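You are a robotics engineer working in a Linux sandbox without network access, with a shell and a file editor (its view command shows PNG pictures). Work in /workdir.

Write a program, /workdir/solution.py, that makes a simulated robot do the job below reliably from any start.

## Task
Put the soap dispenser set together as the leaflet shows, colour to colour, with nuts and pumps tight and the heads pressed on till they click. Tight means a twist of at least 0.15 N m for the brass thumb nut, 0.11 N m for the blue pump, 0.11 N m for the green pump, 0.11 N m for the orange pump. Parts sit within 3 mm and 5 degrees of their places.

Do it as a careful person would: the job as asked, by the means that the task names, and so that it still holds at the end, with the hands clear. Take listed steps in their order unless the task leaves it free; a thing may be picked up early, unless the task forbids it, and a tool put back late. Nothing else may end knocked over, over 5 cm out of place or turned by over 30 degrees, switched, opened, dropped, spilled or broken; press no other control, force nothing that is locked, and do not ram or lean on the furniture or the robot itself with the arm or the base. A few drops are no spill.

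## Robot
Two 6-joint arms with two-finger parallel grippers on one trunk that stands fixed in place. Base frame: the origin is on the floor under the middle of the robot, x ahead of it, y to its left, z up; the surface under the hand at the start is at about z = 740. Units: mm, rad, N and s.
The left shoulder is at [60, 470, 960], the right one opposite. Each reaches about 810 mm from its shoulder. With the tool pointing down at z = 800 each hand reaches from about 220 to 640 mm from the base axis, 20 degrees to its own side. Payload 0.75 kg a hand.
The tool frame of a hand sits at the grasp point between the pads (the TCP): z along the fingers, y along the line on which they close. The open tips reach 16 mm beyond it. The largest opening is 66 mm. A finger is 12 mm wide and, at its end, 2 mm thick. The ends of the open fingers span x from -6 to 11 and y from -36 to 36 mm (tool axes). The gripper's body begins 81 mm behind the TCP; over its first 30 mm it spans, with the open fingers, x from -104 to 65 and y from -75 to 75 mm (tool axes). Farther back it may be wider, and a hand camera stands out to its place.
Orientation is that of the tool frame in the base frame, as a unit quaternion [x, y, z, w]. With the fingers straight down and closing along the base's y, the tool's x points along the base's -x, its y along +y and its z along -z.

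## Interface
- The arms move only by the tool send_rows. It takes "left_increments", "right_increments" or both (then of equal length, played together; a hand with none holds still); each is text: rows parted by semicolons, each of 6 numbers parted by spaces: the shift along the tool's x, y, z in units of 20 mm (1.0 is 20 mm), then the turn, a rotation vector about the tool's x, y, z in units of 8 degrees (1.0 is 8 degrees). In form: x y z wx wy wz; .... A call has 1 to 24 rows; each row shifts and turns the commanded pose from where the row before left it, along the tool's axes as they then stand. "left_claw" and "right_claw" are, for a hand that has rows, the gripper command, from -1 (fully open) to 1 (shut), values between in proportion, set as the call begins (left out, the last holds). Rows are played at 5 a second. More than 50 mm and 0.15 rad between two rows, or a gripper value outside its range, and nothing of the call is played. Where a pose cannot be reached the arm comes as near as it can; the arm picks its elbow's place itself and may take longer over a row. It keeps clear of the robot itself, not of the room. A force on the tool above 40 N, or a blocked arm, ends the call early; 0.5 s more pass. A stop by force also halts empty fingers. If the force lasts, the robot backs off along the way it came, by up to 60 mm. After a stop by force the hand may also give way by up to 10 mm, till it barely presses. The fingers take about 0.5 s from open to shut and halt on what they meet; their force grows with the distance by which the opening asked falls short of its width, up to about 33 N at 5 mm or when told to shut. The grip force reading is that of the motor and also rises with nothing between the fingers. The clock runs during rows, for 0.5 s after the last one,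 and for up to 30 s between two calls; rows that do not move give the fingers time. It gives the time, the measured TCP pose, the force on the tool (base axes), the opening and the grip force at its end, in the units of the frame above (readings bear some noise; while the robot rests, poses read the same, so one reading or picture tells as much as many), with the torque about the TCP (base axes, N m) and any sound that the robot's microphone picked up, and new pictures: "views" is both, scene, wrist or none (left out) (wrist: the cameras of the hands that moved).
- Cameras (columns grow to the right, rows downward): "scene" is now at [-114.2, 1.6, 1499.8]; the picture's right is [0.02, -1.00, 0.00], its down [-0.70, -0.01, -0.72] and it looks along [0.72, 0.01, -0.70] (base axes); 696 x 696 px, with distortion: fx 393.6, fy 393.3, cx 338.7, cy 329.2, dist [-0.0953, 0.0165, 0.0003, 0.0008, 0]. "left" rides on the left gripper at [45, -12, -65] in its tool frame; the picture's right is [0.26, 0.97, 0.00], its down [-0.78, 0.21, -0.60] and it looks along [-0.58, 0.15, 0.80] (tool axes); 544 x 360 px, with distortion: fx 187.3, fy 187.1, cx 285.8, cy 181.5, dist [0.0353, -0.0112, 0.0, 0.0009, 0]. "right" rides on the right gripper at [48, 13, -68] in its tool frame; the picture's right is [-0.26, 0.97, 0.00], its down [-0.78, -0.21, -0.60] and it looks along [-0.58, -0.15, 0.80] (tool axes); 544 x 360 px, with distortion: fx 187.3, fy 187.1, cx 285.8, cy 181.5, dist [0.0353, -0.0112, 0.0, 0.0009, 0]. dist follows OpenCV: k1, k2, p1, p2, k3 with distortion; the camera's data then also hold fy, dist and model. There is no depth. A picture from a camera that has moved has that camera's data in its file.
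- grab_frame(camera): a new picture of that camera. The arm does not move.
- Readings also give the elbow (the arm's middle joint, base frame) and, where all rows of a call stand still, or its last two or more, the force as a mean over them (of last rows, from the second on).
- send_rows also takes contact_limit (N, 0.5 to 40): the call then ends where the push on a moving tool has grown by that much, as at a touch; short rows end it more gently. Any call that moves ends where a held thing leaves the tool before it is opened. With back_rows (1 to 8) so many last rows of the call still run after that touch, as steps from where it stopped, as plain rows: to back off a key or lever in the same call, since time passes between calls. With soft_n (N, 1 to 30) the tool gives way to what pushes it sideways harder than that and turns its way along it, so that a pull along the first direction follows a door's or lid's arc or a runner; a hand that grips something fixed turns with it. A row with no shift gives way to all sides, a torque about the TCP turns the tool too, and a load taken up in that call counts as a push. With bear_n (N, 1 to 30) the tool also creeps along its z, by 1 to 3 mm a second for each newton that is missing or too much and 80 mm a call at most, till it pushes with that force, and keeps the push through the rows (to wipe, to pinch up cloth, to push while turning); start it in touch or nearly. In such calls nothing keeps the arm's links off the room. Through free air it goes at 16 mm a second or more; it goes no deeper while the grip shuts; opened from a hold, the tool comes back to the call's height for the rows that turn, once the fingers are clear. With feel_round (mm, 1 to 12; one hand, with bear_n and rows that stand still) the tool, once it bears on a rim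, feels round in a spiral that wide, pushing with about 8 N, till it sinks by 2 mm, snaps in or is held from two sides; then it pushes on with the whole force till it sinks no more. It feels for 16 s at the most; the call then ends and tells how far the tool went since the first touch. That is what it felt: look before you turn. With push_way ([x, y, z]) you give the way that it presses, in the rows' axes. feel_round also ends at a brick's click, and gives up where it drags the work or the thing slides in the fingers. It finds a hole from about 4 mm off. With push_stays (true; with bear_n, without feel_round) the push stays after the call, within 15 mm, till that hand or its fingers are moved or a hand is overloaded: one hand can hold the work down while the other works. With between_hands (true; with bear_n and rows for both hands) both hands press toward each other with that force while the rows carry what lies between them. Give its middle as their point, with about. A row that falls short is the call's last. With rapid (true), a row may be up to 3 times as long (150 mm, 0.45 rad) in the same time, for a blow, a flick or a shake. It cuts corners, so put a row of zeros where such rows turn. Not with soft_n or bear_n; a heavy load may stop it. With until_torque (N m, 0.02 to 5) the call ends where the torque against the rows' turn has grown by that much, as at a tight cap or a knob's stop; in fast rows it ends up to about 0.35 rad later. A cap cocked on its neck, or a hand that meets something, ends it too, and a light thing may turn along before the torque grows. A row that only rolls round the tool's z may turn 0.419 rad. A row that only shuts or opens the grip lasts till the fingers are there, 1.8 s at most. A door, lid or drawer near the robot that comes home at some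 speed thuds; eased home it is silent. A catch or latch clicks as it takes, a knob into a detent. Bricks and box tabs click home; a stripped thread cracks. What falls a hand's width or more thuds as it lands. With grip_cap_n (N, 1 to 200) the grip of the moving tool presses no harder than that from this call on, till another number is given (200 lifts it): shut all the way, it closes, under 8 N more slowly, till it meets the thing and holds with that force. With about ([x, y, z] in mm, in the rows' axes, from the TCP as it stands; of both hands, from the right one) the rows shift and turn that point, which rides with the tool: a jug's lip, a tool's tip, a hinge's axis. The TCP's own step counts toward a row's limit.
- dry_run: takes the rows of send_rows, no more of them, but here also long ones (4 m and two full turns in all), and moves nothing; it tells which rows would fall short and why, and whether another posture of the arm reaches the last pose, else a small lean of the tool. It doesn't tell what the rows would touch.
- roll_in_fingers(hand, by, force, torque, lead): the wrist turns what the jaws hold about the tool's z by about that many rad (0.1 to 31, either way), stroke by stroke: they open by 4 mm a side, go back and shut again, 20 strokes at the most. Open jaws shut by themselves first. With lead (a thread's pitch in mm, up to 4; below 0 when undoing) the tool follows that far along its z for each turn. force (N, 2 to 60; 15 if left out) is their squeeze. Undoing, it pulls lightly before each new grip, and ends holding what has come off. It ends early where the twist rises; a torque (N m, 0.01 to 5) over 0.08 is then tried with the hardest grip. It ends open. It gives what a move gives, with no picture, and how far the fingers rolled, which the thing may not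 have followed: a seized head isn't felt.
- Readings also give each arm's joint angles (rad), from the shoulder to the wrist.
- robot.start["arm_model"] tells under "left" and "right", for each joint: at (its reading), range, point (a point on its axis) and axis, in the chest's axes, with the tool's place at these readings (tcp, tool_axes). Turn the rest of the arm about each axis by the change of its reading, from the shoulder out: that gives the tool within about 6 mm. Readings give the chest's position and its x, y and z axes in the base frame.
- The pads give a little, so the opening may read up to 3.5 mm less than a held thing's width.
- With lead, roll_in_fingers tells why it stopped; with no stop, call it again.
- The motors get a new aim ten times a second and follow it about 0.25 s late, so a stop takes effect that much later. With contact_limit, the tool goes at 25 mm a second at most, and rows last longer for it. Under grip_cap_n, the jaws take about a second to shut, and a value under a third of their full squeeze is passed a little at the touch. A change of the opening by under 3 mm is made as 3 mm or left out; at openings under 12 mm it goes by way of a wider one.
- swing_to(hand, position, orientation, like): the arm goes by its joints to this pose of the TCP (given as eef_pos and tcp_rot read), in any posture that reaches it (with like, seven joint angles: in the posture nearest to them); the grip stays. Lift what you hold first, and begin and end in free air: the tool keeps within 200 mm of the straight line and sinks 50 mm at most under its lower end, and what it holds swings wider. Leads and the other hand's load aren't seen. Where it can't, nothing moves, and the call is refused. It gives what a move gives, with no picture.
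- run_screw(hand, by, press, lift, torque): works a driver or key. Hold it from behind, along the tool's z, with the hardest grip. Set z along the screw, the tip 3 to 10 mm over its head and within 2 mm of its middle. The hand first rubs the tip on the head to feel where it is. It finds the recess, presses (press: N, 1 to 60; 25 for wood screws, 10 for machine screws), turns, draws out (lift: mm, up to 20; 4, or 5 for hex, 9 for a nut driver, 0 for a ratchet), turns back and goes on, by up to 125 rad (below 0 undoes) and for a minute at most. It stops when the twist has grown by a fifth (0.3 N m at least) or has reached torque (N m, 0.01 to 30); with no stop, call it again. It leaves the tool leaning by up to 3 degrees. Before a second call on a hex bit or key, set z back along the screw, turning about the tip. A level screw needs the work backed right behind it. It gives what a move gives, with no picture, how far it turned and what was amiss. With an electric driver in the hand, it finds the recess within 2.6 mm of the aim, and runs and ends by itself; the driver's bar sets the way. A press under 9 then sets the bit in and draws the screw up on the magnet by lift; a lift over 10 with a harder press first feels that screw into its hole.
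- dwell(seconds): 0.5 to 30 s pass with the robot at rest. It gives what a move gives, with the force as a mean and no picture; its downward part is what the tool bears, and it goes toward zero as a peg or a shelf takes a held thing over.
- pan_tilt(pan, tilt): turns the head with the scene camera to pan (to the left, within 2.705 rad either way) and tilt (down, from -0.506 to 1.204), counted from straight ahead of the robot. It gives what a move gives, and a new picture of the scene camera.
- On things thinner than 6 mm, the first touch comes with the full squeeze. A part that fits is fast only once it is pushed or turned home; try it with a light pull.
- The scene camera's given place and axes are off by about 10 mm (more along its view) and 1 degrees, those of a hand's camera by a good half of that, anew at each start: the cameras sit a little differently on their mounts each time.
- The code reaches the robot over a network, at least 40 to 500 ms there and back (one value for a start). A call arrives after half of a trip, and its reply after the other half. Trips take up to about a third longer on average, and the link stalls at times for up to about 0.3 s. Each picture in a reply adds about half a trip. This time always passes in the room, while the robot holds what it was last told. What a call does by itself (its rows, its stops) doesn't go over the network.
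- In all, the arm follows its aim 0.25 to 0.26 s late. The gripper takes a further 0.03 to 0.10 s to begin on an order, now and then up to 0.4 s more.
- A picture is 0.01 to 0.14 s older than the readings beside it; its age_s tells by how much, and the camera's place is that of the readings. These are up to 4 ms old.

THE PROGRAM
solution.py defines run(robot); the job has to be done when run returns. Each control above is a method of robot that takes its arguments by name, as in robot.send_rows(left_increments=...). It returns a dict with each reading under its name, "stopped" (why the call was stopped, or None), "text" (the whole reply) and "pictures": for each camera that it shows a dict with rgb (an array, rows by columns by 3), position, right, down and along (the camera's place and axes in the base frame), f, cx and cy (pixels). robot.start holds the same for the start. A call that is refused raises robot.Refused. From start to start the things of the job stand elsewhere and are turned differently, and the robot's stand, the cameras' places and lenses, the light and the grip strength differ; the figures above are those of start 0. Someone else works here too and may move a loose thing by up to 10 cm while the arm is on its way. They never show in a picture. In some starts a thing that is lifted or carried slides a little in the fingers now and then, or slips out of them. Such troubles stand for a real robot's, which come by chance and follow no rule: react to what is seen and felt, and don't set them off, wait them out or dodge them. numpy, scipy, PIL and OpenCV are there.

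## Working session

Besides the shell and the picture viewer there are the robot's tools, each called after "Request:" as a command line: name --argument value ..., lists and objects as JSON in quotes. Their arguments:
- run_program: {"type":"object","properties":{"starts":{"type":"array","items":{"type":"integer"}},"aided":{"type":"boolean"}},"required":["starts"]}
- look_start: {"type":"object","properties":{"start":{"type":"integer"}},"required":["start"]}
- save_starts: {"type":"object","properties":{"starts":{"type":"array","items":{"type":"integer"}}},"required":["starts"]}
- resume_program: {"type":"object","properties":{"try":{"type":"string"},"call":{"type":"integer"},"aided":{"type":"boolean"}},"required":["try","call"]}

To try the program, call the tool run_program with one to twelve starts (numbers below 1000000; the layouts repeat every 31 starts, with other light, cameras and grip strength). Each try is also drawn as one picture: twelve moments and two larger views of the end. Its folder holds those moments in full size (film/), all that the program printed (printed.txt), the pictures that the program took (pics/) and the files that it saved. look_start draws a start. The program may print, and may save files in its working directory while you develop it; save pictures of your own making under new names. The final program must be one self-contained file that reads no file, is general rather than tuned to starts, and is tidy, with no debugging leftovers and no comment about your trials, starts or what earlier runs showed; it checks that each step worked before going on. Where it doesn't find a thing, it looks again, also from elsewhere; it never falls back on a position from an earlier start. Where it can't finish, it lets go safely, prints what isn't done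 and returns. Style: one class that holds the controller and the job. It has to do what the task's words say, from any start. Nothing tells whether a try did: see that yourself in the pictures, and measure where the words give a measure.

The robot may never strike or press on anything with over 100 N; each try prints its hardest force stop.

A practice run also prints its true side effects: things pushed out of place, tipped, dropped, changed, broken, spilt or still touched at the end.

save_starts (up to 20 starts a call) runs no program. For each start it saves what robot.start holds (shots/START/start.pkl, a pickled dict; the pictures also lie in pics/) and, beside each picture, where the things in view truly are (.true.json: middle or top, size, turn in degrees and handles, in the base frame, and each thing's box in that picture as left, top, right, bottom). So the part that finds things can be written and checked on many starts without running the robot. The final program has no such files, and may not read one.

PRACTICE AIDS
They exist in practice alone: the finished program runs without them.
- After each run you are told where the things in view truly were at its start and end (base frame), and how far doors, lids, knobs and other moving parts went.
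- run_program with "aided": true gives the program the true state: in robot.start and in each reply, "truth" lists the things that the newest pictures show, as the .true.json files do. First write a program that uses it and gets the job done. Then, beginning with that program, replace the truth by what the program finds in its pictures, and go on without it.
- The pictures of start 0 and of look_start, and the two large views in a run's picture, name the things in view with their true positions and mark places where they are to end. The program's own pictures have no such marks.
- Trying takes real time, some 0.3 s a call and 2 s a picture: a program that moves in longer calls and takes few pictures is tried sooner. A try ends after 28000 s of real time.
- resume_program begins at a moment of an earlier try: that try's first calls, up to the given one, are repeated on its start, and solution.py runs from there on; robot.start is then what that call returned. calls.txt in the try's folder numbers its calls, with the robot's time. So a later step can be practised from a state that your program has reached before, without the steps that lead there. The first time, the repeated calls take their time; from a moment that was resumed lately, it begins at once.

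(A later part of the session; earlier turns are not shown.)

```bash
cd /workdir && cat src/c_vision.py src/c_wsearch.py
```

```text
# ----------------------------------------------------------------- pictures

CHROMA = {"blue": (-0.75, -0.25, 1.0), "green": (-1.2, 1.6, -0.55), "orange": (1.0, -0.6, -0.4),
          "brass": (0.4, 0.6, -1.0), "wood": (1.0, 0.0, -1.0), "white": (0.33, 0.33, 0.33),
          "metal": (0.33, 0.33, 0.33), "dark": (-0.33, -0.33, -0.33)}
HUES = {"blue": (200, 240, 0.45), "green": (105, 165, 0.33), "orange": (8, 29, 0.62),
        "brass": (36, 56, 0.55), "wood": (22, 42, 0.25)}
WORKSPACE = ((480, 30), (290, 660))


def new_view(picture, T, near=True):
    """A picture with its lens and pose; colours are scaled so that the table is grey 128."""
    rgb = picture["rgb"].astype(np.float32)
    pixels = rgb[::3, ::3].reshape(-1, 3)
    light = pixels.mean(1)
    pixels = pixels[light > 0.7 * np.percentile(light, 85)]
    return Record(rgb=rgb * (128 / np.median(pixels, 0)), T=T, lens=np.array(picture["dist"], float),
                  K=np.array([[picture["f"], 0, picture["cx"]], [0, picture["fy"], picture["cy"]], [0, 0, 1]]),
                  hidden=np.zeros(rgb.shape[:2], np.uint8), layers={}, near=near)


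def camera_pose(view, offset, mount):
    return forward(view.hand, view.joints + offset) @ mount


def layer(view, colour):
    """A picture that is high inside things of a colour."""
    if colour not in view.layers:
        view.layers[colour] = view.rgb @ np.array(CHROMA[colour], np.float32)
    return view.layers[colour]


def colour_mask(view, colour):
    if ("mask", colour) not in view.layers:
        if "hsv" not in view.layers:
            view.layers["hsv"] = cv2.cvtColor(cv2.GaussianBlur(view.rgb, (0, 0), 0.6), cv2.COLOR_RGB2HSV)
        hue, saturation, value = cv2.split(view.layers["hsv"])
        low, high, vivid = HUES[colour]
        view.layers["mask", colour] = ((hue > low) & (hue < high) & (saturation > vivid)
                                       & (saturation * value > 20)).astype(np.uint8)
    return view.layers["mask", colour]


def project(view, points, T=None):
    """Pixels of points that are given in the frame T (the base frame if left out)."""
    seen = apply(inverse(view.T) if T is None else inverse(view.T) @ T, points)
    return to_pixels(view, seen)


def to_pixels(view, seen):
    depth = np.maximum(seen[..., 2], 1e-2)
    x, y = seen[..., 0] / depth, seen[..., 1] / depth
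    k1, k2, p1, p2 = view.lens[:4]
    r = np.minimum(x * x + y * y, 3.6)
    gain = 1 + k1 * r + k2 * r * r + p1 * 2 * np.clip(y, -2, 2) + p2 * 2 * np.clip(x, -2, 2)
    return np.stack([view.K[0, 0] * (x * gain + p2 * r) + view.K[0, 2],
                     view.K[1, 1] * (y * gain + p1 * r) + view.K[1, 2]], -1).clip(-9000, 9000)


def on_level(view, pixel, height):
    """Where the ray through a pixel meets a level plane; None if it looks above it."""
    x, y = cv2.undistortPoints(np.array([[pixel]], float), view.K, view.lens)[0, 0]
    ray = view.T[:3, :3] @ [x, y, 1]
    scale = (height - view.T[2, 3]) / ray[2]
    return view.T[:3, 3] + scale * ray if scale > 0 else None


def sample(image, pixels, order=1):
    return map_coordinates(image, [pixels[..., 1], pixels[..., 0]], order=order, mode="nearest")


def in_sight(view, pixels, border=3):
    height, width = view.hidden.shape
    return ((pixels > border).all(-1) & (pixels < [width - 1 - border, height - 1 - border]).all(-1)
            & (sample(view.hidden, pixels, 0) == 0))


def paint(image, view, pieces, T, value=1, origin=(0, 0)):
    """Fills the outlines of pieces into an image whose corner lies at a pixel of the view."""
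    relative = inverse(view.T) @ T
    for piece in pieces:
        points = piece.corners
        if piece.radius > 25:
            points = np.vstack([points, along_edges(piece.start, piece.end, 4.0)[0]])
        seen = apply(relative, points)
        seen = seen[seen[:, 2] > 3]
        if len(seen) > 2:
            outline = cv2.convexHull(((to_pixels(view, seen) - origin) * 16).astype(np.int32))
            cv2.fillConvexPoly(image, outline, value, shift=4)
    return image


def unobstructed(view, points, blockers, margin=1.0):
    """Which points of the base frame the camera sees past these things."""
    free = np.ones(len(points), bool)
    for thing in blockers:
        back = inverse(thing.T)
        eye, local = apply(back, view.T[:3, 3]), apply(back, points)
        for piece in thing.shape.pieces:
            free &= ~pierces(piece, eye, local, 0.995, margin)
    return free


def outline(view, shape, T, blockers=(), spacing=2.5):
    """The visible outline of a shape: points in its frame, their outward normals in the picture, colours."""
    eye = apply(inverse(T), view.T[:3, 3])
    found = [(np.zeros((0, 3)),) * 3 + (np.zeros(0, object),)]
    for piece in shape.pieces:
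        rim = (piece.near[:, :3] @ eye + piece.near[:, 3] > 0) != (piece.far[:, :3] @ eye + piece.far[:, 3] > 0)
        if piece.colour is None or not rim.any():
            continue
        step = spacing * max(np.linalg.norm(piece.centre - eye), 60) / view.K[0, 0]
        points, edge = along_edges(piece.start[rim], piece.end[rim], step)
        across = unit(np.cross((piece.end - piece.start)[rim][edge], points - eye))
        across *= np.sign((across * (points - piece.centre)).sum(1))[:, None]
        keep = distance_to(shape.blank, points) > 0 if shape.blank else np.ones(len(points), bool)
        for other in shape.pieces:
            if other is not piece:
                alike = other.colour == piece.colour
                keep &= ~pierces(other, eye, points, *((9.0, -0.05) if alike else (0.998, 0.3)))
        found.append((points[keep], (piece.end - piece.start)[rim][edge][keep], across[keep],
                      np.full(keep.sum(), piece.colour, object)))
    for x, y, z, radius in shape.holes:
        if unit(eye - (x, y, z))[2] * (1 if z else -1) < 0.2:
            continue
        across = ring(1, 1, 0, sides=int(8 + 1.5 * radius))
        found.append(((x, y, z) + radius * across, np.cross(UP, across), across, np.full(len(across), "metal", object)))
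    points, tangents, across, colours = (np.concatenate(part) for part in zip(*found))
    pixels = project(view, points, T)
    normals = unit((project(view, points + 0.2 * unit(tangents), T) - pixels) @ [[0, 1], [-1, 0]])
    normals *= np.sign((normals * (project(view, points + 0.2 * across, T) - pixels)).sum(1))[:, None]
    keep = in_sight(view, pixels) & (apply(inverse(view.T) @ T, points)[:, 2] > 10)
    keep[keep] = unobstructed(view, apply(T, points[keep]), blockers)
    return points[keep], pixels[keep], normals[keep], colours[keep]


def match_edges(view, shape, T, reach, blockers=()):
    """Pairs the outline with the nearest fitting edges of the picture, up to reach pixels away."""
    points, pixels, normals, colours = outline(view, shape, T, blockers)
    steps = np.arange(-reach - 1.5, reach + 1.6, 0.5)
    lines = pixels[:, None] + steps[:, None] * normals[:, None]
    sideways = (normals @ [[0, 1], [-1, 0]])[:, None]
    fall = np.zeros((len(points), len(steps) - 4))
    for colour in set(colours):
        mine = colours == colour
        profile = sum(sample(layer(view, colour), lines[mine] + k * sideways[mine]) for k in (-0.8, 0, 0.8)) / 3
        drop = profile[:, :-4] - profile[:, 4:]
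        if colour == "dark":
            drop *= profile[:, :-4] > -75
        fall[mine] = np.abs(drop) if colour == "metal" else drop
    steps = steps[2:-2]
    peak = (fall[:, 1:-1] >= fall[:, :-2]) & (fall[:, 1:-1] > fall[:, 2:])
    best = 1 + np.argmax(peak * fall[:, 1:-1] * (1 - 0.6 * (steps[1:-1] / (reach + 0.5)) ** 2), 1)
    row = np.arange(len(best))
    before, top, after = fall[row, best - 1], fall[row, best], fall[row, best + 1]
    offset = steps[best] + 0.25 * np.clip((before - after) / (before - 2 * top + after - 1e-9), -1, 1)
    edges = pixels + offset[:, None] * normals
    weight = np.clip((top - 5) / 15, 0, 1) * peak[row, best - 1] * in_sight(view, edges)
    return Record(view=view, points=points, normals=normals, edges=edges, weight=weight,
                  offset=offset, colours=colours)


def edge_gaps(match, relative, swell=0.0):
    """Weighted pixel gaps between matched edges and the outline at a pose in the camera's frame."""
    pixels = to_pixels(match.view, apply(relative, match.points))
    return match.weight * (((pixels - match.edges) * match.normals).sum(1) + swell)


def robust_fit(gaps, guess, mean, spread, tolerance, rounds=3):
    """Gauss-Newton on pixel gaps with a prior; outliers count less."""
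    x = np.array(guess, float)
    for _ in range(rounds):
        r = gaps(x)
        J = np.stack([(gaps(x + 1e-3 * step) - r) / 1e-3 for step in np.diag(spread)], 1)
        w = 1.5 / (1 + (r / tolerance) ** 2) ** 2 / max(tolerance, 0.8) ** 2
        normal = J.T @ (J * w[:, None]) + np.eye(len(x))
        x -= spread * np.linalg.solve(normal, J.T @ (w * r) + (x - mean) / spread)
    return x


def fit_shape(views, shape, place, spread, reaches=(6, 4, 3, 2), blockers=(), swell=(0.0, 0.8)):
    """Fits the pose place(x) of a shape to pictures; x is near zero, within about its spread.

    Blur and shading move all edges in or out a little. That swell, given as mean and spread in pixels,
    is fitted too, so that it isn't taken for a change of distance.
    """
    spread = np.r_[spread, swell[1]]
    x = mean = np.r_[np.zeros(len(spread) - 1), swell[0]]
    for reach in reaches:
        matches = [match_edges(view, shape, place(x[:-1]), reach, blockers) for view in views]
        backs = [inverse(view.T) for view in views]

        def gaps(values):
            T = place(values[:-1])
            return np.concatenate([edge_gaps(m, back @ T, values[-1]) for m, back in zip(matches, backs)])

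        x = robust_fit(gaps, x, mean, spread, 0.35 * reach + 0.3)
    hits = np.concatenate([m.weight * (np.abs(m.offset - np.clip(x[-1], -0.7, 0.7)) < 1.2) for m in matches])
    expected = max(len(hits) + 10, (shape.high - shape.low).max() / 4)
    return Record(T=place(x[:-1]), x=x[:-1], swell=x[-1], share=hits.sum() / expected,
                  absent=hits.sum() < 0.2 * (len(hits) - 25))


def match_fingers(views, mount):
    """The open fingers' edges in a blend of views, in which all that lies behind them is blurred away."""
    blend = Record(**vars(views[0]))
    blend.rgb = np.sort([view.rgb for view in views], 0)[2 * len(views) // 3]
    blend.hidden, blend.layers, blend.T = np.zeros_like(blend.hidden), {}, mount
    paint(blend.hidden, blend, [box((-17, 18), (side * 34, side * 58), (-32, -15), None) for side in (1, -1)], np.eye(4))
    fit = fit_shape([blend], finger_ends(OPEN), lambda x: pose(None, x), (5, 5, 5), (24, 12, 6, 3, 2))
    return match_edges(blend, finger_ends(OPEN), fit.T, 2)


def level_grid(centre, reach, height, cell):
    """Points of a level plane around a centre, as rows along x and columns along y."""
    xs, ys = (middle + np.arange(-half, half + 1, cell) for middle, half in zip(centre, reach))
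    return np.stack(np.broadcast_arrays(xs[:, None], ys, height), -1)


def from_above(view, image, grid):
    """An image of a view as it lies on a level grid, and how well the camera sees each point."""
    seen = apply(inverse(view.T), grid)
    pixels = to_pixels(view, seen).astype(np.float32)
    free = cv2.remap(1 - view.hidden, pixels, None, cv2.INTER_NEAREST) * (seen[..., 2] > 20)
    sharpness = np.clip(2.5 - np.linalg.norm(seen, axis=-1) / view.K[0, 0] / 2.0, 0, 1) if view.near else 1.0
    return cv2.remap(image, pixels, None, cv2.INTER_LINEAR), cv2.erode(free, None) * np.float32(sharpness)


def peaks(score, count, apart):
    """Rows and columns of the highest places of a map."""
    score = score.copy()
    for _ in range(count):
        row, column = np.unravel_index(score.argmax(), score.shape)
        yield row, column
        score[max(row - apart, 0):row + apart + 1, max(column - apart, 0):column + apart + 1] = -np.inf


def plate_guesses(views, shape, height, centre, reach, count=4, cell=4.0):
    """Likely poses of a long flat thing, from the edges that the views show at the levels of its plates."""
    plates = [piece for piece in shape.pieces if piece.half[0] > 15 and piece.half[1] > 50]
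    maps = []
    for plate in plates:
        grid = level_grid(centre, np.add(reach, 170), height + plate.centre[2] + plate.half[2], cell)
        total, seen = 0, 0.7
        for view in views:
            image, weight = from_above(view, cv2.GaussianBlur(layer(view, "white"), (0, 0), 0.8), grid)
            slope = (cv2.Sobel(image, -1, 0, 1) + 1j * cv2.Sobel(image, -1, 1, 0)) / 8
            total, seen = total + weight * slope ** 2 / (np.abs(slope) ** 2 + 9), seen + weight
        maps.append(total / seen)
    headings = np.radians(np.arange(-90, 90, 2.5))
    u, v = np.mgrid[-168:169:cell, -168:169:cell]
    scores = np.zeros((len(headings),) + grid.shape[:2], np.float32)
    for score, angle in zip(scores, headings):
        x, y = np.abs(u * np.cos(angle) + v * np.sin(angle)), np.abs(v * np.cos(angle) - u * np.sin(angle))
        for plate, edges in zip(plates, maps):
            sides = np.exp(-((x - plate.half[0]) / cell) ** 2) * (y < plate.half[1])
            ends = np.exp(-((y - plate.half[1]) / cell) ** 2) * (x < plate.half[0])
            score += cv2.filter2D((edges * np.exp(-2j * angle)).real.astype(np.float32), -1,
                                  (sides - 2 * ends).astype(np.float32), borderType=cv2.BORDER_CONSTANT)
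    best = np.where((np.abs(grid[..., :2] - centre) <= reach).all(-1), scores.max(0), -1e6)
    return [pose(rot_z(headings[scores[:, i, j].argmax()]), (*grid[i, j, :2], height))
            for i, j in peaks(best, count, 3)]


def best_views(views, point, count):
    """The nearest views that show a point."""
    showing = [view for view in views if apply(inverse(view.T), point)[2] > 10
               and in_sight(view, project(view, point[None]), 8)[0]]
    return sorted(showing, key=lambda view: np.linalg.norm(view.T[:3, 3] - point))[:count]


def fit_level(views, shape, T, spread=(8, 8, 0.3, 0.06), **options):
    """Fits the place and heading of a thing that stands level."""
    return fit_shape(views, shape, lambda x: nudged(T, np.r_[x[:3], 0, 0, x[3]]), spread, **options)


def find_plate(views, shape, height, centre, reach, blockers=()):
    fits = []
    for T in plate_guesses(views, shape, height, centre, reach):
        chosen = best_views(views, apply(T, shape.pieces[0].centre), 6) or views[:1]
        fits.append(fit_level(chosen, shape, T, blockers=blockers))
    return max(fits, key=lambda fit: fit.share)


def find_leaflet(views, stand):
    """The leaflet leans behind the stand; where it isn't seen, that space is kept clear all the same."""
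    usual = stand @ pose(None, (170, 0, 0))
    views = sorted(views, key=lambda view: -len(outline(view, LEAFLET, usual)[0]))[:8:2]
    reaches = (12, 7, 4, 2) if views[0].near else (6, 4, 2)
    best = max((fit_level(views, LEAFLET, stand @ pose(None, (x, y, 0)), (20, 20, 0.3, 0.1), reaches=reaches)
                for x in range(115, 270, 25) for y in range(-140, 141, 28)), key=lambda fit: fit.share)
    return best.T if best.share > 0.4 else usual


def ground(things, point):
    """The height of the table, or of a low plate on it, under a point."""
    tops = [TABLE]
    for thing in things:
        local = apply(inverse(thing.T), point)
        tops += [thing.T[2, 3] + piece.centre[2] + piece.half[2] for piece in thing.shape.pieces
                 if piece.half[:2].min() > 15 and piece.centre[2] < 20 and thing.shape.kind not in RESTING
                 and (np.abs(local - piece.centre)[:2] < piece.half[:2]).all() and piece.half[2] < 20]
    return max(tops)


def unexplained(view, colour, things):
    """The pixels of a colour that no known thing accounts for, and the pixels that can't tell."""
    known, screened = np.zeros_like(view.hidden), np.zeros_like(view.hidden)
    for thing in things:
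        if thing.shape.colour == colour or thing.shape.kind == "stand":
            paint(known, view, thing.shape.coloured, thing.T)
        elif thing.shape.high[2] > 100 and thing.shape is not LEAFLET:
            paint(screened, view, [piece for piece in thing.shape.pieces if piece.centre[2] > 20], thing.T)
    known = cv2.dilate(known, np.ones((5, 5), np.uint8)) | view.hidden
    mask = colour_mask(view, colour) & (1 - known)
    return mask, known | (screened & (1 - mask))


def colour_spots(views, masks, height, centre, reach, count):
    """Places on a level plane that show a colour in most of the views."""
    grid = level_grid(centre, reach, height, 3.0)
    total, seen = 0, 0.6
    for view, (mask, known) in zip(views, masks):
        image, weight = from_above(view, np.dstack([mask, 1 - known]).astype(np.float32), grid)
        total, seen = total + weight * image[..., 0], seen + weight * image[..., 1]
    score = cv2.GaussianBlur(total / seen, (0, 0), 2.0)
    return [grid[i, j] for i, j in peaks(score, count, 8) if score[i, j] > max(0.06, 0.2 * score.max())]


def overlap(view, mask, known, shape, T):
    """How well a pose's coloured outline covers the pixels near it, and the shift that would centre it on them."""
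    middle = apply(T, shape.middle)
    scale = view.K[0, 0] / apply(inverse(view.T), middle)[2]
    pixel, half = project(view, middle), int(scale * (shape.coloured[0].radius + 22)) + 3
    corner = np.maximum(pixel.astype(int) - half, 0)
    window = np.s_[corner[1]:int(pixel[1]) + half, corner[0]:int(pixel[0]) + half]
    seen, free = mask[window], 1 - known[window]
    drawn = paint(np.zeros_like(seen), view, shape.coloured, T, origin=corner)
    if not seen.any() or not (drawn & free).any():
        return 0.0, np.zeros(3)
    shift = np.mean(np.nonzero(seen), 1) - np.mean(np.nonzero(drawn & free), 1)
    shift = np.clip(shift, -7 * scale, 7 * scale)
    drawn = np.roll(drawn, shift.round().astype(int), (0, 1)) & free
    moved = on_level(view, pixel + shift[::-1], middle[2])
    return (drawn & seen).sum() / (drawn | seen).sum(), np.zeros(3) if moved is None else moved - middle


def tube_contrast(views, poses):
    """For each pose of a pump, how much brighter the views are along its tube than beside it."""
    line = np.array([(0, y, z) for y in (0, 6, -6) for z in range(-95, -20, 5)])
    points = np.array([apply(T, line) for T in poses])
    ridges = []
    for view in views:
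        pixels = project(view, points)
        tube, left, right = np.split(sample(layer(view, "white"), pixels), 3, 1)
        ridges.append(np.clip((tube - np.maximum(left, right)) / 20, 0, 1) * in_sight(view, pixels[:, :tube.shape[1]]))
    return np.mean(ridges, (0, 2))


def fit_part(views, shape, T, spread=None, **options):
    """Fits the whole pose of a part, turning it about its middle; without a spread it rests on something."""
    spread = spread or ((4, 4, 3, 0.06, 0.06, 0.2) if shape.kind == "pump" else (4, 4, 0.8, 0.008, 0.008, 0.2))
    middle = pose(None, shape.middle)
    return fit_shape(views, shape, lambda x: nudged(T @ middle, x) @ inverse(middle), spread, **options)


def fit_grip(view, shape, tool, grip, swell, blockers):
    """Fits a held part near the grip that it had; the fit says if it has turned or slid since.

    The first fit of a grip, which has no swell yet, allows for more of a turn, since the fingers right the part.
    """
    def fit_from(guess, shift, turn):
        start = inverse(pose(None, PAD)) @ grip
        fit = fit_shape([view], shape, lambda x: tool @ pose(None, PAD) @ to_pose(x + guess) @ start,
                        np.repeat([shift, turn], 3), (12, 8, 5, 3, 2)[shift == 1:], blockers, swell or (0.0, 0.8))
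        fit.slid = shift > 1
        return fit

    steady = fit_from(np.zeros(6), 1, 0.01 if swell else 0.025)
    guesses = [np.zeros(6)]
    moved = np.linalg.norm(steady.x[:3]) > 2.5 or np.linalg.norm(steady.x[3:]) > 0.07
    if moved or steady.share < 0.55:
        guesses += [size * way for way in np.diag([5, 0, 5, 0.2, 0, 0.2]) if way.any() for size in (1, -1, 2, -2)]
        guesses += [turn * np.eye(6)[4] for turn in np.arange(-0.6, 0.61, 0.075)]
    fits = [fit_from(guess, 4, 0.1) for guess in guesses]
    best = max(fits, key=lambda fit: fit.share + 0.05 * (fit is fits[0]))
    return best if best.share > steady.share + 0.15 else fits[0] if moved else steady


def part_guesses(views, masks, shape, rest, spot, floor):
    """The headings that best explain the colour at a spot, for a part that rests in a given way."""
    upright = abs(rest[2, 2]) > 0.99
    span = {"nut": 1, "bottle": 180}.get(shape.kind, 360) if upright else 360
    poses = [pose(rot_z(turn)) @ rest for turn in np.radians(np.arange(0, span, 4 if shape.kind == "pump" else 20))]
    poses = [shifted(T, np.r_[(spot - apply(T, shape.middle))[:2], floor]) for T in poses]
    bonus = tube_contrast(views, poses) if shape.kind == "pump" else np.zeros(len(poses))
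    guesses = []
    for k in np.argsort(-bonus)[:18]:
        covers, shifts = zip(*(overlap(view, *mask, shape, poses[k]) for view, mask in zip(views, masks)))
        guesses.append((np.mean(covers) + bonus[k], shifted(poses[k], np.average(shifts, 0, np.add(covers, 0.01)))))
    guesses.sort(key=lambda guess: -guess[0])
    rivals = [guess for guess in guesses if np.linalg.norm(to_vector(inverse(guess[1]) @ guesses[0][1])[3:]) > 0.5]
    return [T for score, T in guesses[:1] + rivals[:1] if score > max(0.15, guesses[0][0] - 0.1)]


def views_of_spot(views, masks, spot, things, count=5):
    """The nearest views that show colour at a spot, with their masks; those with a clear sight come first."""
    around = spot + ring(4, 4, 0, sides=6)
    ranks = {}
    for k, view in enumerate(views):
        pixels = project(view, around)
        if (spot - view.T[:3, 3]) @ view.T[:3, 2] > 10 and (in_sight(view, pixels) * sample(masks[k][0], pixels, 0)).any():
            wide = spot + ring(18, 18, 0, sides=6)
            clear = (in_sight(view, project(view, wide)) & unobstructed(view, wide, things)).mean()
            ranks[k] = np.linalg.norm(view.T[:3, 3] - spot) * (2 - clear)
    chosen = [k for k in sorted(ranks, key=ranks.get)[:count] if ranks[k] < 2.5 * min(ranks.values())]
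    return [views[k] for k in chosen], [masks[k] for k in chosen]


def find_part(views, shape, things, centre, reach):
    """The best fit of a part that is none of the known things, scored from 0 to 1; None if no colour shows."""
    masks = [unexplained(view, shape.colour, things) for view in views]
    heights = (TABLE + 70, TABLE + 25) if shape.kind == "bottle" else (TABLE + 15,)
    fits = []
    for spot in [spot for height in heights for spot in colour_spots(views, masks, height, centre, reach, 4)]:
        near, near_masks = views_of_spot(views, masks, spot, things)
        for way, rest in enumerate(RESTING[shape.kind] if near else ()):
            for T in part_guesses(near, near_masks, shape, rest, spot, ground(things, spot)):
                fit = fit_part(near, shape, T, reaches=(5, 3, 2), blockers=things)
                if shape.kind == "bottle" and fit.share > 0.25:
                    fit = max(fit, fit_part(near, shape, fit.T, reaches=(14, 10, 7, 5, 3, 2), blockers=things),
                              key=lambda fit: fit.share)
                fit.cover = np.mean([overlap(view, *mask, shape, fit.T)[0] for view, mask in zip(near, near_masks)])
                fit.score = fit.share * np.sqrt(fit.cover) * (0.85 if way else 1.0)
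                fits.append(fit)
    return max(fits, key=lambda fit: fit.score, default=None)
```

```bash
cd /workdir && cat src/d_plan.py
```

```text
# ----------------------------------------------------------------- planning

# How far forward and up the hands must keep from the robot's deck, and from the columns of its shoulders.
DECK, COLUMN, COLUMN_HALF_WIDTH = (172.0, 831.0), (160.0, 901.0), 49.0
PARKED = np.array([-0.2, -0.25, 1.6, 0.0, 1.4, 0.0])
STANDOFF, SLACK = 45.0, 12.0
DETOUR, ONWARD_UNKNOWN = 3.0, 25.0
SYMMETRY = {"bottle": 180, "bar": 180, "nut": 10, "pump": 10, "head": 360, "holder": 180, "stand": 180}
LIFT = {"bottle": 45.0, "bar": 45.0, "nut": 30.0, "pump": 115.0, "head": 30.0}
TURNED_WIDTH = {"nut": 24, "pump": 30, "head": 26}
SWEEP = np.array([1.1, 1.0, 0.8, 0.6, 0.7, 0.3])


def clearance(balls, poses, things, floor=TABLE, ample=30.0):
    """For each pose, how far balls that ride on it stay from the table, the robot and the things."""
    points = balls[:, :3] @ poses[:, :3, :3].transpose(0, 2, 1) + poses[:, None, :3, 3]
    radii = balls[:, 3]
    x, y, z = np.moveaxis(points, -1, 0)
    deck = np.maximum(x - DECK[0], z - DECK[1])
    column = np.maximum(np.maximum(x - COLUMN[0], z - COLUMN[1]), np.abs(np.abs(y) - SHOULDER["left"][1]) - COLUMN_HALF_WIDTH)
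    free = np.minimum((np.minimum(z - floor, np.minimum(deck, column)) - radii).min(1), ample)
    low, high = points.min(1) - radii.max() - ample, points.max(1) + radii.max() + ample
    for thing in things:
        corners = apply(thing.T, thing.shape.corners)
        near = np.flatnonzero((low < corners.max(0)).all(1) & (high > corners.min(0)).all(1) & (free > -4))
        local = apply(inverse(thing.T), points[near])
        outside = np.maximum(thing.shape.low - local, local - thing.shape.high).max(2)
        row, ball = np.nonzero(outside - radii < free[near, None])
        if len(row):
            gaps = np.min([distance_to(piece, local[row, ball]) for piece in thing.shape.pieces], 0)
            np.minimum.at(free, near[row], gaps - radii[ball])
    return free


def grasp(spot, azimuth, tilt, roll, depth=0.0, side=0.0):
    """The tool's pose in a part's frame, from angles in degrees; the pads meet at the spot."""
    axes = rot_z(np.radians(azimuth)) @ rot_x(np.radians(side)) @ tool_axes(0, *np.radians([tilt, roll]))
    return pose(axes, np.array(spot, float) - axes @ (PAD - [0, 0, depth]))


def carried(shape, grip):
    """The balls of a held part in the tool frame."""
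    balls = part_balls(shape)
    return np.c_[apply(grip, balls[:, :3]), balls[:, 3]]


def awkwardness(q):
    """A cost of postures near full stretch, a straight wrist or a joint's end; infinite where out of reach."""
    margin = np.minimum(q - JOINT_LOW, JOINT_HIGH - q)[..., 3:].min(-1)
    cost = (8 * np.maximum(1.0 - q[..., 2], 0) + 8 * np.maximum(0.35 - np.abs(q[..., 4]), 0)
            + 25 * np.maximum(q[..., 1] - 1.1, 0) + 6 * np.maximum(q[..., 2] - 2.45, 0)
            + 15 * np.maximum(0.2 - margin, 0) + 0.6 * (q[..., 4] < 0) + 0.1 * np.abs(q[..., 3]) + 0.05 * np.abs(q[..., 5]))
    return np.nan_to_num(cost, nan=np.inf)


def rate(hand, poses, balls, things, floor=TABLE, least=1.5, near=None):
    """The best posture for each tool pose, and a cost that is infinite where it is out of reach or not free."""
    options = postures(hand, poses)
    costs = awkwardness(options)
    if near is not None:
        costs += 0.3 * np.nan_to_num(np.abs(options - near)[..., 3:].sum(-1))
    row, flip = np.arange(len(poses)), costs.argmin(1)
    cost = costs[row, flip]
    able = np.flatnonzero(np.isfinite(cost))
    for some in np.split(able, np.arange(500, len(able), 500)) if len(able) and things is not None else ():
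        room = clearance(balls, poses[some], things, floor)
        cost[some] += np.where(room < least, np.inf, 15 / np.maximum(room + 1, 1))
    return options[row, flip], cost


def raised(hand, q, rise):
    """A posture like q with the tool higher up, and nearer to the shoulder if it has to be."""
    T = forward(hand, q)
    inward = unit((SHOULDER[hand] - T[:3, 3]) * [1, 1, 0])
    for share in (0, 0.3, 0.7):
        path = joint_path(hand, straight(T, shifted(T, rise * (UP + share * inward)), 25), q)
        if path and path[-1][2] > min(q[2], 0.6):
            return path[-1]
    return np.maximum(q - [0, rise / 450, 0, 0, 0, 0], JOINT_LOW)


def route(hand, start, goal, balls, things, floor=TABLE):
    """Postures to swing through from one to another, no higher than need be; None if there is no free way."""
    def room(stops):
        steps = [np.linspace(a, b, int(np.abs((b - a) * SWEEP).max() / 0.04) + 2) for a, b in zip(stops, stops[1:])]
        return clearance(balls, np.array([forward(hand, q) for q in np.vstack(steps)]), things, floor).min()

    needs = [min(room([q, q]) - 2, 20) for q in (start, goal)]
    if room([start, goal]) >= min(needs) and (min(needs) >= 16 or np.abs(goal - start).max() < 0.3):
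        return [goal]
    ends = [[], []]
    for rise in (30, 60, 100, 150, 210, 280):
        for side, q in enumerate((start, goal)):
            high = raised(hand, q, rise)
            if room([q, high]) >= needs[side]:
                ends[side].append(high)
        for way in ([*ends[0][-1:], goal], [*ends[1][-1:], goal], [*ends[0][-1:], *ends[1][-1:], goal]):
            high = ([start] * (len(way) < 3) + way)[:2 + (len(way) < 3)]
            if len(way) > 1 and room([start] + way) >= min(needs) and room(high) >= 16:
                return way
    return None


def way_out(hand, q, balls, things, ways):
    """Of ways, each a list of shifts from the tool's pose at q, the one with most room; None if none is free."""
    T = forward(hand, q)
    least = min(clearance(balls, T[None], things)[0] - 1.0, 1.0)
    best, most = None, -np.inf
    for rank, shifts in enumerate(ways):
        stops = [T] + [shifted(T, shift) for shift in shifts]
        poses = [step for a, b in zip(stops, stops[1:]) for step in straight(a, b, 7)]
        path = joint_path(hand, poses, q)
        room = clearance(balls, np.array(poses), things)
        if path and room.min() >= least and room[-1] > 6:
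            worth = (np.minimum(room, 6).mean() + np.minimum(room, 1).min() + 0.3 * min(room[-1], 18) - 0.1 * rank
                     - 8 * max(0.55 - np.min(path, 0)[2], 0))
            if worth > most:
                best, most = Record(stops=stops[1:], q=path[-1]), worth
    return best


def ways_back(T):
    """Ways for an empty hand to come to a grasp or to leave it."""
    back = -STANDOFF * T[:3, 2]
    return [[back, back + 25 * UP], [back], [back, 2 * back], [back, back + 60 * UP], [back, 3 * back],
            [back, back + 110 * UP], [back / 2, back / 2 + 60 * UP]]


def ways_up(T):
    """Ways to take a part from where it lies."""
    level = [np.array([np.cos(a), np.sin(a), 0]) for a in np.arange(0, 6.2, np.pi / 4)]
    return ([[50 * UP], [130 * UP], [15 * UP, 15 * UP - 70 * T[:3, 2]], [4 * UP, 4 * UP - 110 * T[:3, 2]]]
            + [[6 * UP, 6 * UP + far * way, 50 * UP + far * way] for far in (25, 70) for way in level])


def aimed_at(target, distance, azimuths, tilts, rolls):
    """Tool poses that point at a target, from angles in degrees."""
    axes = [tool_axes(*np.radians([a, t, r])) for a in azimuths for t in tilts for r in rolls]
    return np.array([pose(R, target - distance * R[:, 2]) for R in axes])


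def grasp_rows(kind):
    """The grasps of a kind of thing. Those that can't fit a part serve to fetch it out of a tight place."""
    def family(spot, width, cost, tilts, azimuths=(0,), skews=(0,), sides=(0,), depths=(0,), fits=-1, wider=0):
        return [Record(pose=grasp(spot, azimuth, tilt, roll + skew, depth, side), width=width, fits=tilt <= fits,
                       opening=width + SLACK + wider + abs(skew) // 4,
                       cost=cost + abs(skew) / 12 + abs(side) / 8 - depth / 3)
                for azimuth in azimuths for tilt in tilts for roll in (0, 180)
                for skew in skews for side in sides for depth in depths]

    def either_way(*azimuths):
        return sorted({(sign * azimuth + half) % 360 for azimuth in azimuths for sign in (1, -1) for half in (0, 180)})

    if kind == "holder":
        return [row for y in (103, -103) for z in (45, 60) for row in family((-8, y, z), 4, 0, range(35, 86, 5), wider=6)]
    if kind == "stand":
        return family((0, POSTS[0], 80), 13, 0, range(40, 81, 10), range(0, 360, 15), wider=6)
    if kind == "bottle":
        return family((0, 0, 109), 22, 0, range(0, 121, 10), range(0, 180, 10), fits=90)
    if kind == "bar":
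        return [row for y in (0, -15, 15) for tilt in range(0, 46, 3)
                for row in family((0, y, 3), 42, abs(y) / 5 + tilt / 40, [tilt], [90], depths=(0, -5.5), fits=90)]
    if kind == "nut":
        return (family((0, 0, 12), 24, 0, range(0, 181, 5), fits=90)
                + family((0, 0, 12), 24, 1, range(20, 56, 5), skews=(-36, -24, -12, 12, 24, 36), depths=(-3,)))
    if kind == "pump":
        across = range(35, 146, 10)
        return (family((0, 0, 9), 30, 0, range(30, 151, 6), fits=90) + family((0, 0, -10), 12, 1.5, across)
                + family((0, 0, 9), 30, 1.5, across, skews=(-28, -14, 14, 28)) + family((0, 0, 35), 8, 5, across)
                + [row for z in (-38, -60, -86) for row in family((0, 0, z), 4, 2 - z / 25, across, skews=range(-40, 41, 20))])
    cap, spout, steep = (0, 0, 17), (25, 0, 18.2), [*range(0, 56, 10), *range(130, 181, 10)]
    return ([row for skew in (0, 10, 20)
             for row in family(cap, 26, skew / 20, range(0, 181, 10), either_way(skew), depths=(0, -3.5), fits=90)]
            + family(cap, 26, 1, steep, either_way(0, 15, 30), sides=(-24, -12, 12, 24), depths=(-1.5,), wider=2)
            + family(cap, 26, 3, steep, either_way(33, 46), depths=(0, -3.5), wider=12)
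            + family((11.2, 0, 18), 48, 5, steep, either_way(90, 75), depths=(-2,))
            + family(spout, 10, 4, steep, either_way(0, 15, 30), depths=(-3,), wider=2)
            + family((0, 0, 5), 16, 0, range(110, 181, 10), either_way(60, 75, 90))
            + family((23, 0, 18.2), 6, -9, [0], range(-30, 211, 15), sides=[90], depths=(0, -2.5), fits=90))


def table_of(kind, rows):
    """Grasps as arrays, each in all the turns that leave the thing the same.

    For fitting, those cost least in which the camera looks past the part at what lies below it.
    """
    spins = np.array([pose(rot_z(np.radians(turn))) for turn in range(0, 360, SYMMETRY[kind])])
    poses, widths, openings, costs, fits = (np.array([vars(row)[key] for row in rows])
                                            for key in ("pose", "width", "opening", "cost", "fits"))
    past_part = 30 + np.degrees(np.arctan2(-poses[:, 2, 0], -poses[:, 2, 2]))
    fitting = np.where(fits, 0.08 * np.clip(40 - past_part, 0, 50) + 0.15 * np.maximum(past_part - 75, 0), np.inf)
    return Record(poses=spins[None] @ poses[:, None], widths=widths, openings=openings, costs=costs, fitting=fitting)


@lru_cache(maxsize=None)
def grasp_table(kind):
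    """The grasps of a kind of thing that the open hand can take up."""
    aloft = Record(shape=next(shape for shape in SHAPES.values() if shape.kind == kind), T=pose(None, (2000, 0, 2000)))

    def room(row, gap, *backs):
        poses = np.array([aloft.T @ row.pose @ pose(None, -back * UP) for back in backs])
        return clearance(hand_balls(gap), poses, [aloft]).min()

    return table_of(kind, [row for row in grasp_rows(kind) if room(row, row.opening, 0, 10, 25) > 1.5
                           and (row.opening > row.width + SLACK or room(row, row.width, 0) > 1.5 * row.fits - 2.5)])


def hold_costs(hand, table, T, things, lift=12.0, extra=0.0, near=None):
    """Cost and posture of each grasp of a thing at a pose, with room to draw back and lift. Without things, by reach."""
    tools = T @ table.poses
    cost, q = np.full(tools.shape[:2], np.inf), np.zeros(tools.shape[:2] + (6,))
    corners = np.array([(x, y, z, 1) for x, side, z in ((-110, 18, -98), (62, 20, -74), (0, 70, -80)) for y in (side, -side)])
    able = ((tools[..., 2, :] @ corners.T).min(-1) > TABLE + 8) & np.isfinite(table.costs + extra)[:, None]
    for opening in np.unique(table.openings[able.any(1)]):
        some = able & (table.openings == opening)[:, None]
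        q[some], cost[some] = rate(hand, tools[some], hand_balls(opening), things, near=near)
        for away in () if things is None else (tools @ pose(None, -25 * UP), pose(None, lift * UP) @ tools):
            some &= np.isfinite(cost)
            if some.any():
                cost[some] = 0.75 * cost[some] + 0.25 * rate(hand, away[some], hand_balls(opening), things, least=0.5)[1]
    row, spin = np.arange(len(cost)), cost.argmin(1)
    return cost[row, spin] + extra, q[row, spin]


def pick_cost(shape, T, things):
    table = grasp_table(shape.kind)
    return min(hold_costs(hand, table, T, things, extra=table.costs)[0].min() for hand in HANDS)


def fitting_costs(shape, goals, things):
    """For each hand and grasp, the cost of fitting a part at the best of its goals, given as (cost, pose)."""
    table = grasp_table(shape.kind)
    return {hand: table.costs + np.min([cost + hold_costs(hand, table, T, things, LIFT[shape.kind], table.fitting)[0]
                                        for cost, T in goals], 0) for hand in HANDS}


def free_places(shape, T, things, area):
    """Poses in which a part that is at T could be laid down among the things, each with a cost."""
    spots = level_grid(*WORKSPACE, TABLE, 35).reshape(-1, 3)
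    spots = spots[(spots[:, :2] @ area[:, :2].T + area[:, 2]).max(1) < 0]
    ways = {"nut": [0, 2], "head": [0, 2, 3, 4]}.get(shape.kind, [0])
    rests = [RESTING[shape.kind][way] for way in ways if way == 0 or lean(T) > 45 or lean(RESTING[shape.kind][way]) < 45]
    places = []
    for rest in rests:
        span = SYMMETRY[shape.kind] if rest[2, 2] > 0.99 else 360
        poses = np.array([pose(rot_z(turn), spot) @ rest for spot in spots for turn in np.radians(np.arange(0, span, 45))])
        room = clearance(part_balls(shape), poses, things, floor=0, ample=60)
        best = np.argsort(-room + 0.06 * np.abs(poses[:, 1, 3]))[:400]
        places += [((60 - room[k]) / 30, poses[k]) for k in best if room[k] > 14]
    return places


def stopovers(shape, places, holds, fittings, things):
    """Of places to lay a part down, some that one of the holds can reach, with the cost of fitting it from there."""
    table = grasp_table(shape.kind)

    def onward(place, among):
        return min(ONWARD_UNKNOWN, *(hold_costs(hand, table, place, among, extra=fittings[hand])[0].min() for hand in HANDS))

    rough = []
    for cost, place in places:
        there = min(hold_costs(hand, grasps, place, None, extra=extra)[0].min() for hand, grasps, extra in holds)
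        if np.isfinite(there):
            rough.append((cost + there + onward(place, None), cost, place))
    rough.sort(key=lambda entry: entry[0])
    return [(cost + onward(place, things), place) for _, cost, place in rough[:12] + rough[12:120:6]]


def moves_of(hand, table, costs, q, T):
    return [Record(cost=costs[k], hand=hand, q=q[k], T=T, width=table.widths[k], opening=table.openings[k],
                   fits=np.isfinite(table.fitting[k])) for k in np.flatnonzero(np.isfinite(costs))]


def pick_moves(shape, T, goals, things, later, area):
    """Ways to take a part toward its goals. With later things given, it is only to be set aside for that time."""
    table = grasp_table(shape.kind)
    picks = {hand: hold_costs(hand, table, T, things) for hand in HANDS}
    fittings = fitting_costs(shape, goals, later or things)
    moves = [move for hand, (costs, q) in picks.items() if not later
             for move in moves_of(hand, table, costs + fittings[hand], q, T)]
    holds = []
    for hand, (costs, _) in picks.items():
        costs = costs + table.costs
        if np.isfinite(costs).any():
            holds.append((hand, table, np.where(costs < np.sort(costs)[:120][-1] + 1e-6, costs, np.inf)))
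    if holds and shape is not BAR and not any(move.cost < DETOUR + 3 for move in moves):
        stops = stopovers(shape, free_places(shape, T, things + (later or []), area), holds, fittings, later or things)
        for hand, _, extra in holds if stops else ():
            costs = np.min([cost + hold_costs(hand, table, place, things, 40, extra)[0] for cost, place in stops], 0)
            moves += moves_of(hand, table, DETOUR + costs, picks[hand][1], T)
    return moves


def put_moves(hand, hold, goals, things, lift, extra=0.0):
    """Ways to bring a part that is in a hold to one of its goals."""
    moves = []
    for cost, T in goals:
        costs, q = hold_costs(hand, hold, T, things, lift, cost + extra)
        moves += moves_of(hand, hold, costs, q, forward(hand, q[0]) @ inverse(hold.poses[0, 0]))
    return moves


def turn_moves(shape, T, angles, things):
    """Ways to turn an upright part in one stroke, by as much as can be of one of some angles."""
    table = grasp_table(shape.kind)
    rows = np.flatnonzero(np.isfinite(table.fitting) & (table.widths == TURNED_WIDTH[shape.kind]))
    rows, spins = (index.ravel() for index in np.meshgrid(rows, np.arange(0, table.poses.shape[1], 2)))
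    grasps = table.poses[rows, spins]
    slant = table.costs[rows] + 1.5 / np.maximum(-grasps[:, 2, 2], 0.01) ** 2
    moves = []
    for hand, angle in ((hand, angle) for hand in HANDS for angle in angles):
        turns = np.linspace(0, angle, int(abs(angle) / 0.17) + 2)
        tools = T @ np.array([pose(rot_z(turn)) for turn in turns])[:, None] @ grasps
        q = postures(hand, tools.reshape(-1, 4, 4)).reshape(len(turns), -1, 2, 6)
        costs = awkwardness(q)
        steps = np.cumprod((costs < 5) & (np.abs(np.diff(q, axis=0, prepend=q[:1])).max(-1) < 0.45), 0).sum(0)
        worst = np.take_along_axis(np.maximum.accumulate(costs), np.maximum(steps - 1, 0)[None], 0)[0]
        rough = slant[:, None] + 0.6 * worst + 2.5 * np.abs(angle - turns[steps - 1]) / max(abs(angles[0]) / 4, 0.6)
        rough[steps < 2] = np.inf
        for k, flip in zip(*np.unravel_index(np.argsort(rough, None)[:60], rough.shape)):
            room = clearance(hand_balls(table.openings[rows[k]]), tools[:steps[k, flip], k], things) if steps[k, flip] else []
            free = int(np.cumprod(np.array(room) > 2).sum())
            if free > 1:
                short = abs(turns[steps[k, flip] - 1] - turns[free - 1]) / max(abs(angles[0]) / 4, 0.6)
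                moves.append(Record(cost=rough[k, flip] + 2.5 * short + 10 / room[:free].min(), hand=hand, T=T,
                                    q=q[0, k, flip], width=table.widths[rows[k]], opening=table.openings[rows[k]],
                                    fits=True, angle=turns[free - 1]))
    return moves


def first_free(moves, shape, things, lifted=True):
    """The first of the moves whose grasp can be got at and, if it is to be lifted, left again with the thing."""
    for move in moves[:150]:
        tool = forward(move.hand, move.q)
        move.grasp = inverse(move.T) @ tool
        move.entry = way_out(move.hand, move.q, hand_balls(move.opening), things + [Record(shape=shape, T=move.T)],
                             ways_back(tool))
        if move.entry and lifted:
            laden = np.vstack([hand_balls(move.width), carried(shape, inverse(move.grasp))])
            move.lift = way_out(move.hand, move.q, laden, things, ways_up(tool))
        if move.entry and (not lifted or move.lift):
            return move
    return None


def sweeps_clear(fixture, goal, things):
    """Whether a fixture that is dragged to a goal keeps off the things that don't ride on it."""
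    away = pose(None, (1000, 0, 0))
    backs = np.array([away @ inverse(T) for T in [fixture.T] + straight(fixture.T, goal, 12)])
    for thing in things:
        if not rides_on(fixture, thing):
            room = clearance(part_balls(thing.shape), backs @ thing.T, [Record(shape=fixture.shape, T=away)], floor=-99)
            if room.min() < min(room[0] - 1, 4):
                return False
    return True


def rides_on(fixture, thing):
    return ground([fixture], apply(thing.T, thing.shape.middle)) > TABLE


def drag_goals(fixture, far, turns, things, area):
    """Poses, so far away and turned by so many degrees, to which a fixture can be dragged past the things."""
    goals = [shifted(turned_about(fixture.T, fixture.T[:3, 3], np.radians(turn)), way)
             for way in (ring(far, far, 0, sides=12) if far else [0]) for turn in turns]
    return [goal for goal in goals if (area[:, :2] @ goal[:2, 3] + area[:, 2]).max() < 70 and sweeps_clear(fixture, goal, things)]


def drag_moves(fixture, goal, things):
    """Grasps with which an arm can drag a fixture to a goal."""
    table = grasp_table(fixture.shape.kind)
    moves = []
    for hand in HANDS:
        costs, q = hold_costs(hand, table, fixture.T, things)
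        for move in sorted(moves_of(hand, table, costs, q, fixture.T), key=lambda move: move.cost)[:25]:
            hold = inverse(fixture.T) @ forward(hand, move.q)
            poses = [T @ hold for T in straight(fixture.T, goal, 12)]
            path = joint_path(hand, poses, move.q)
            room = clearance(hand_balls(move.opening), np.array(poses), things).min()
            if path and room > 4:
                move.cost += awkwardness(np.array(path)).max() + 15 / room
                moves.append(move)
    return moves
```

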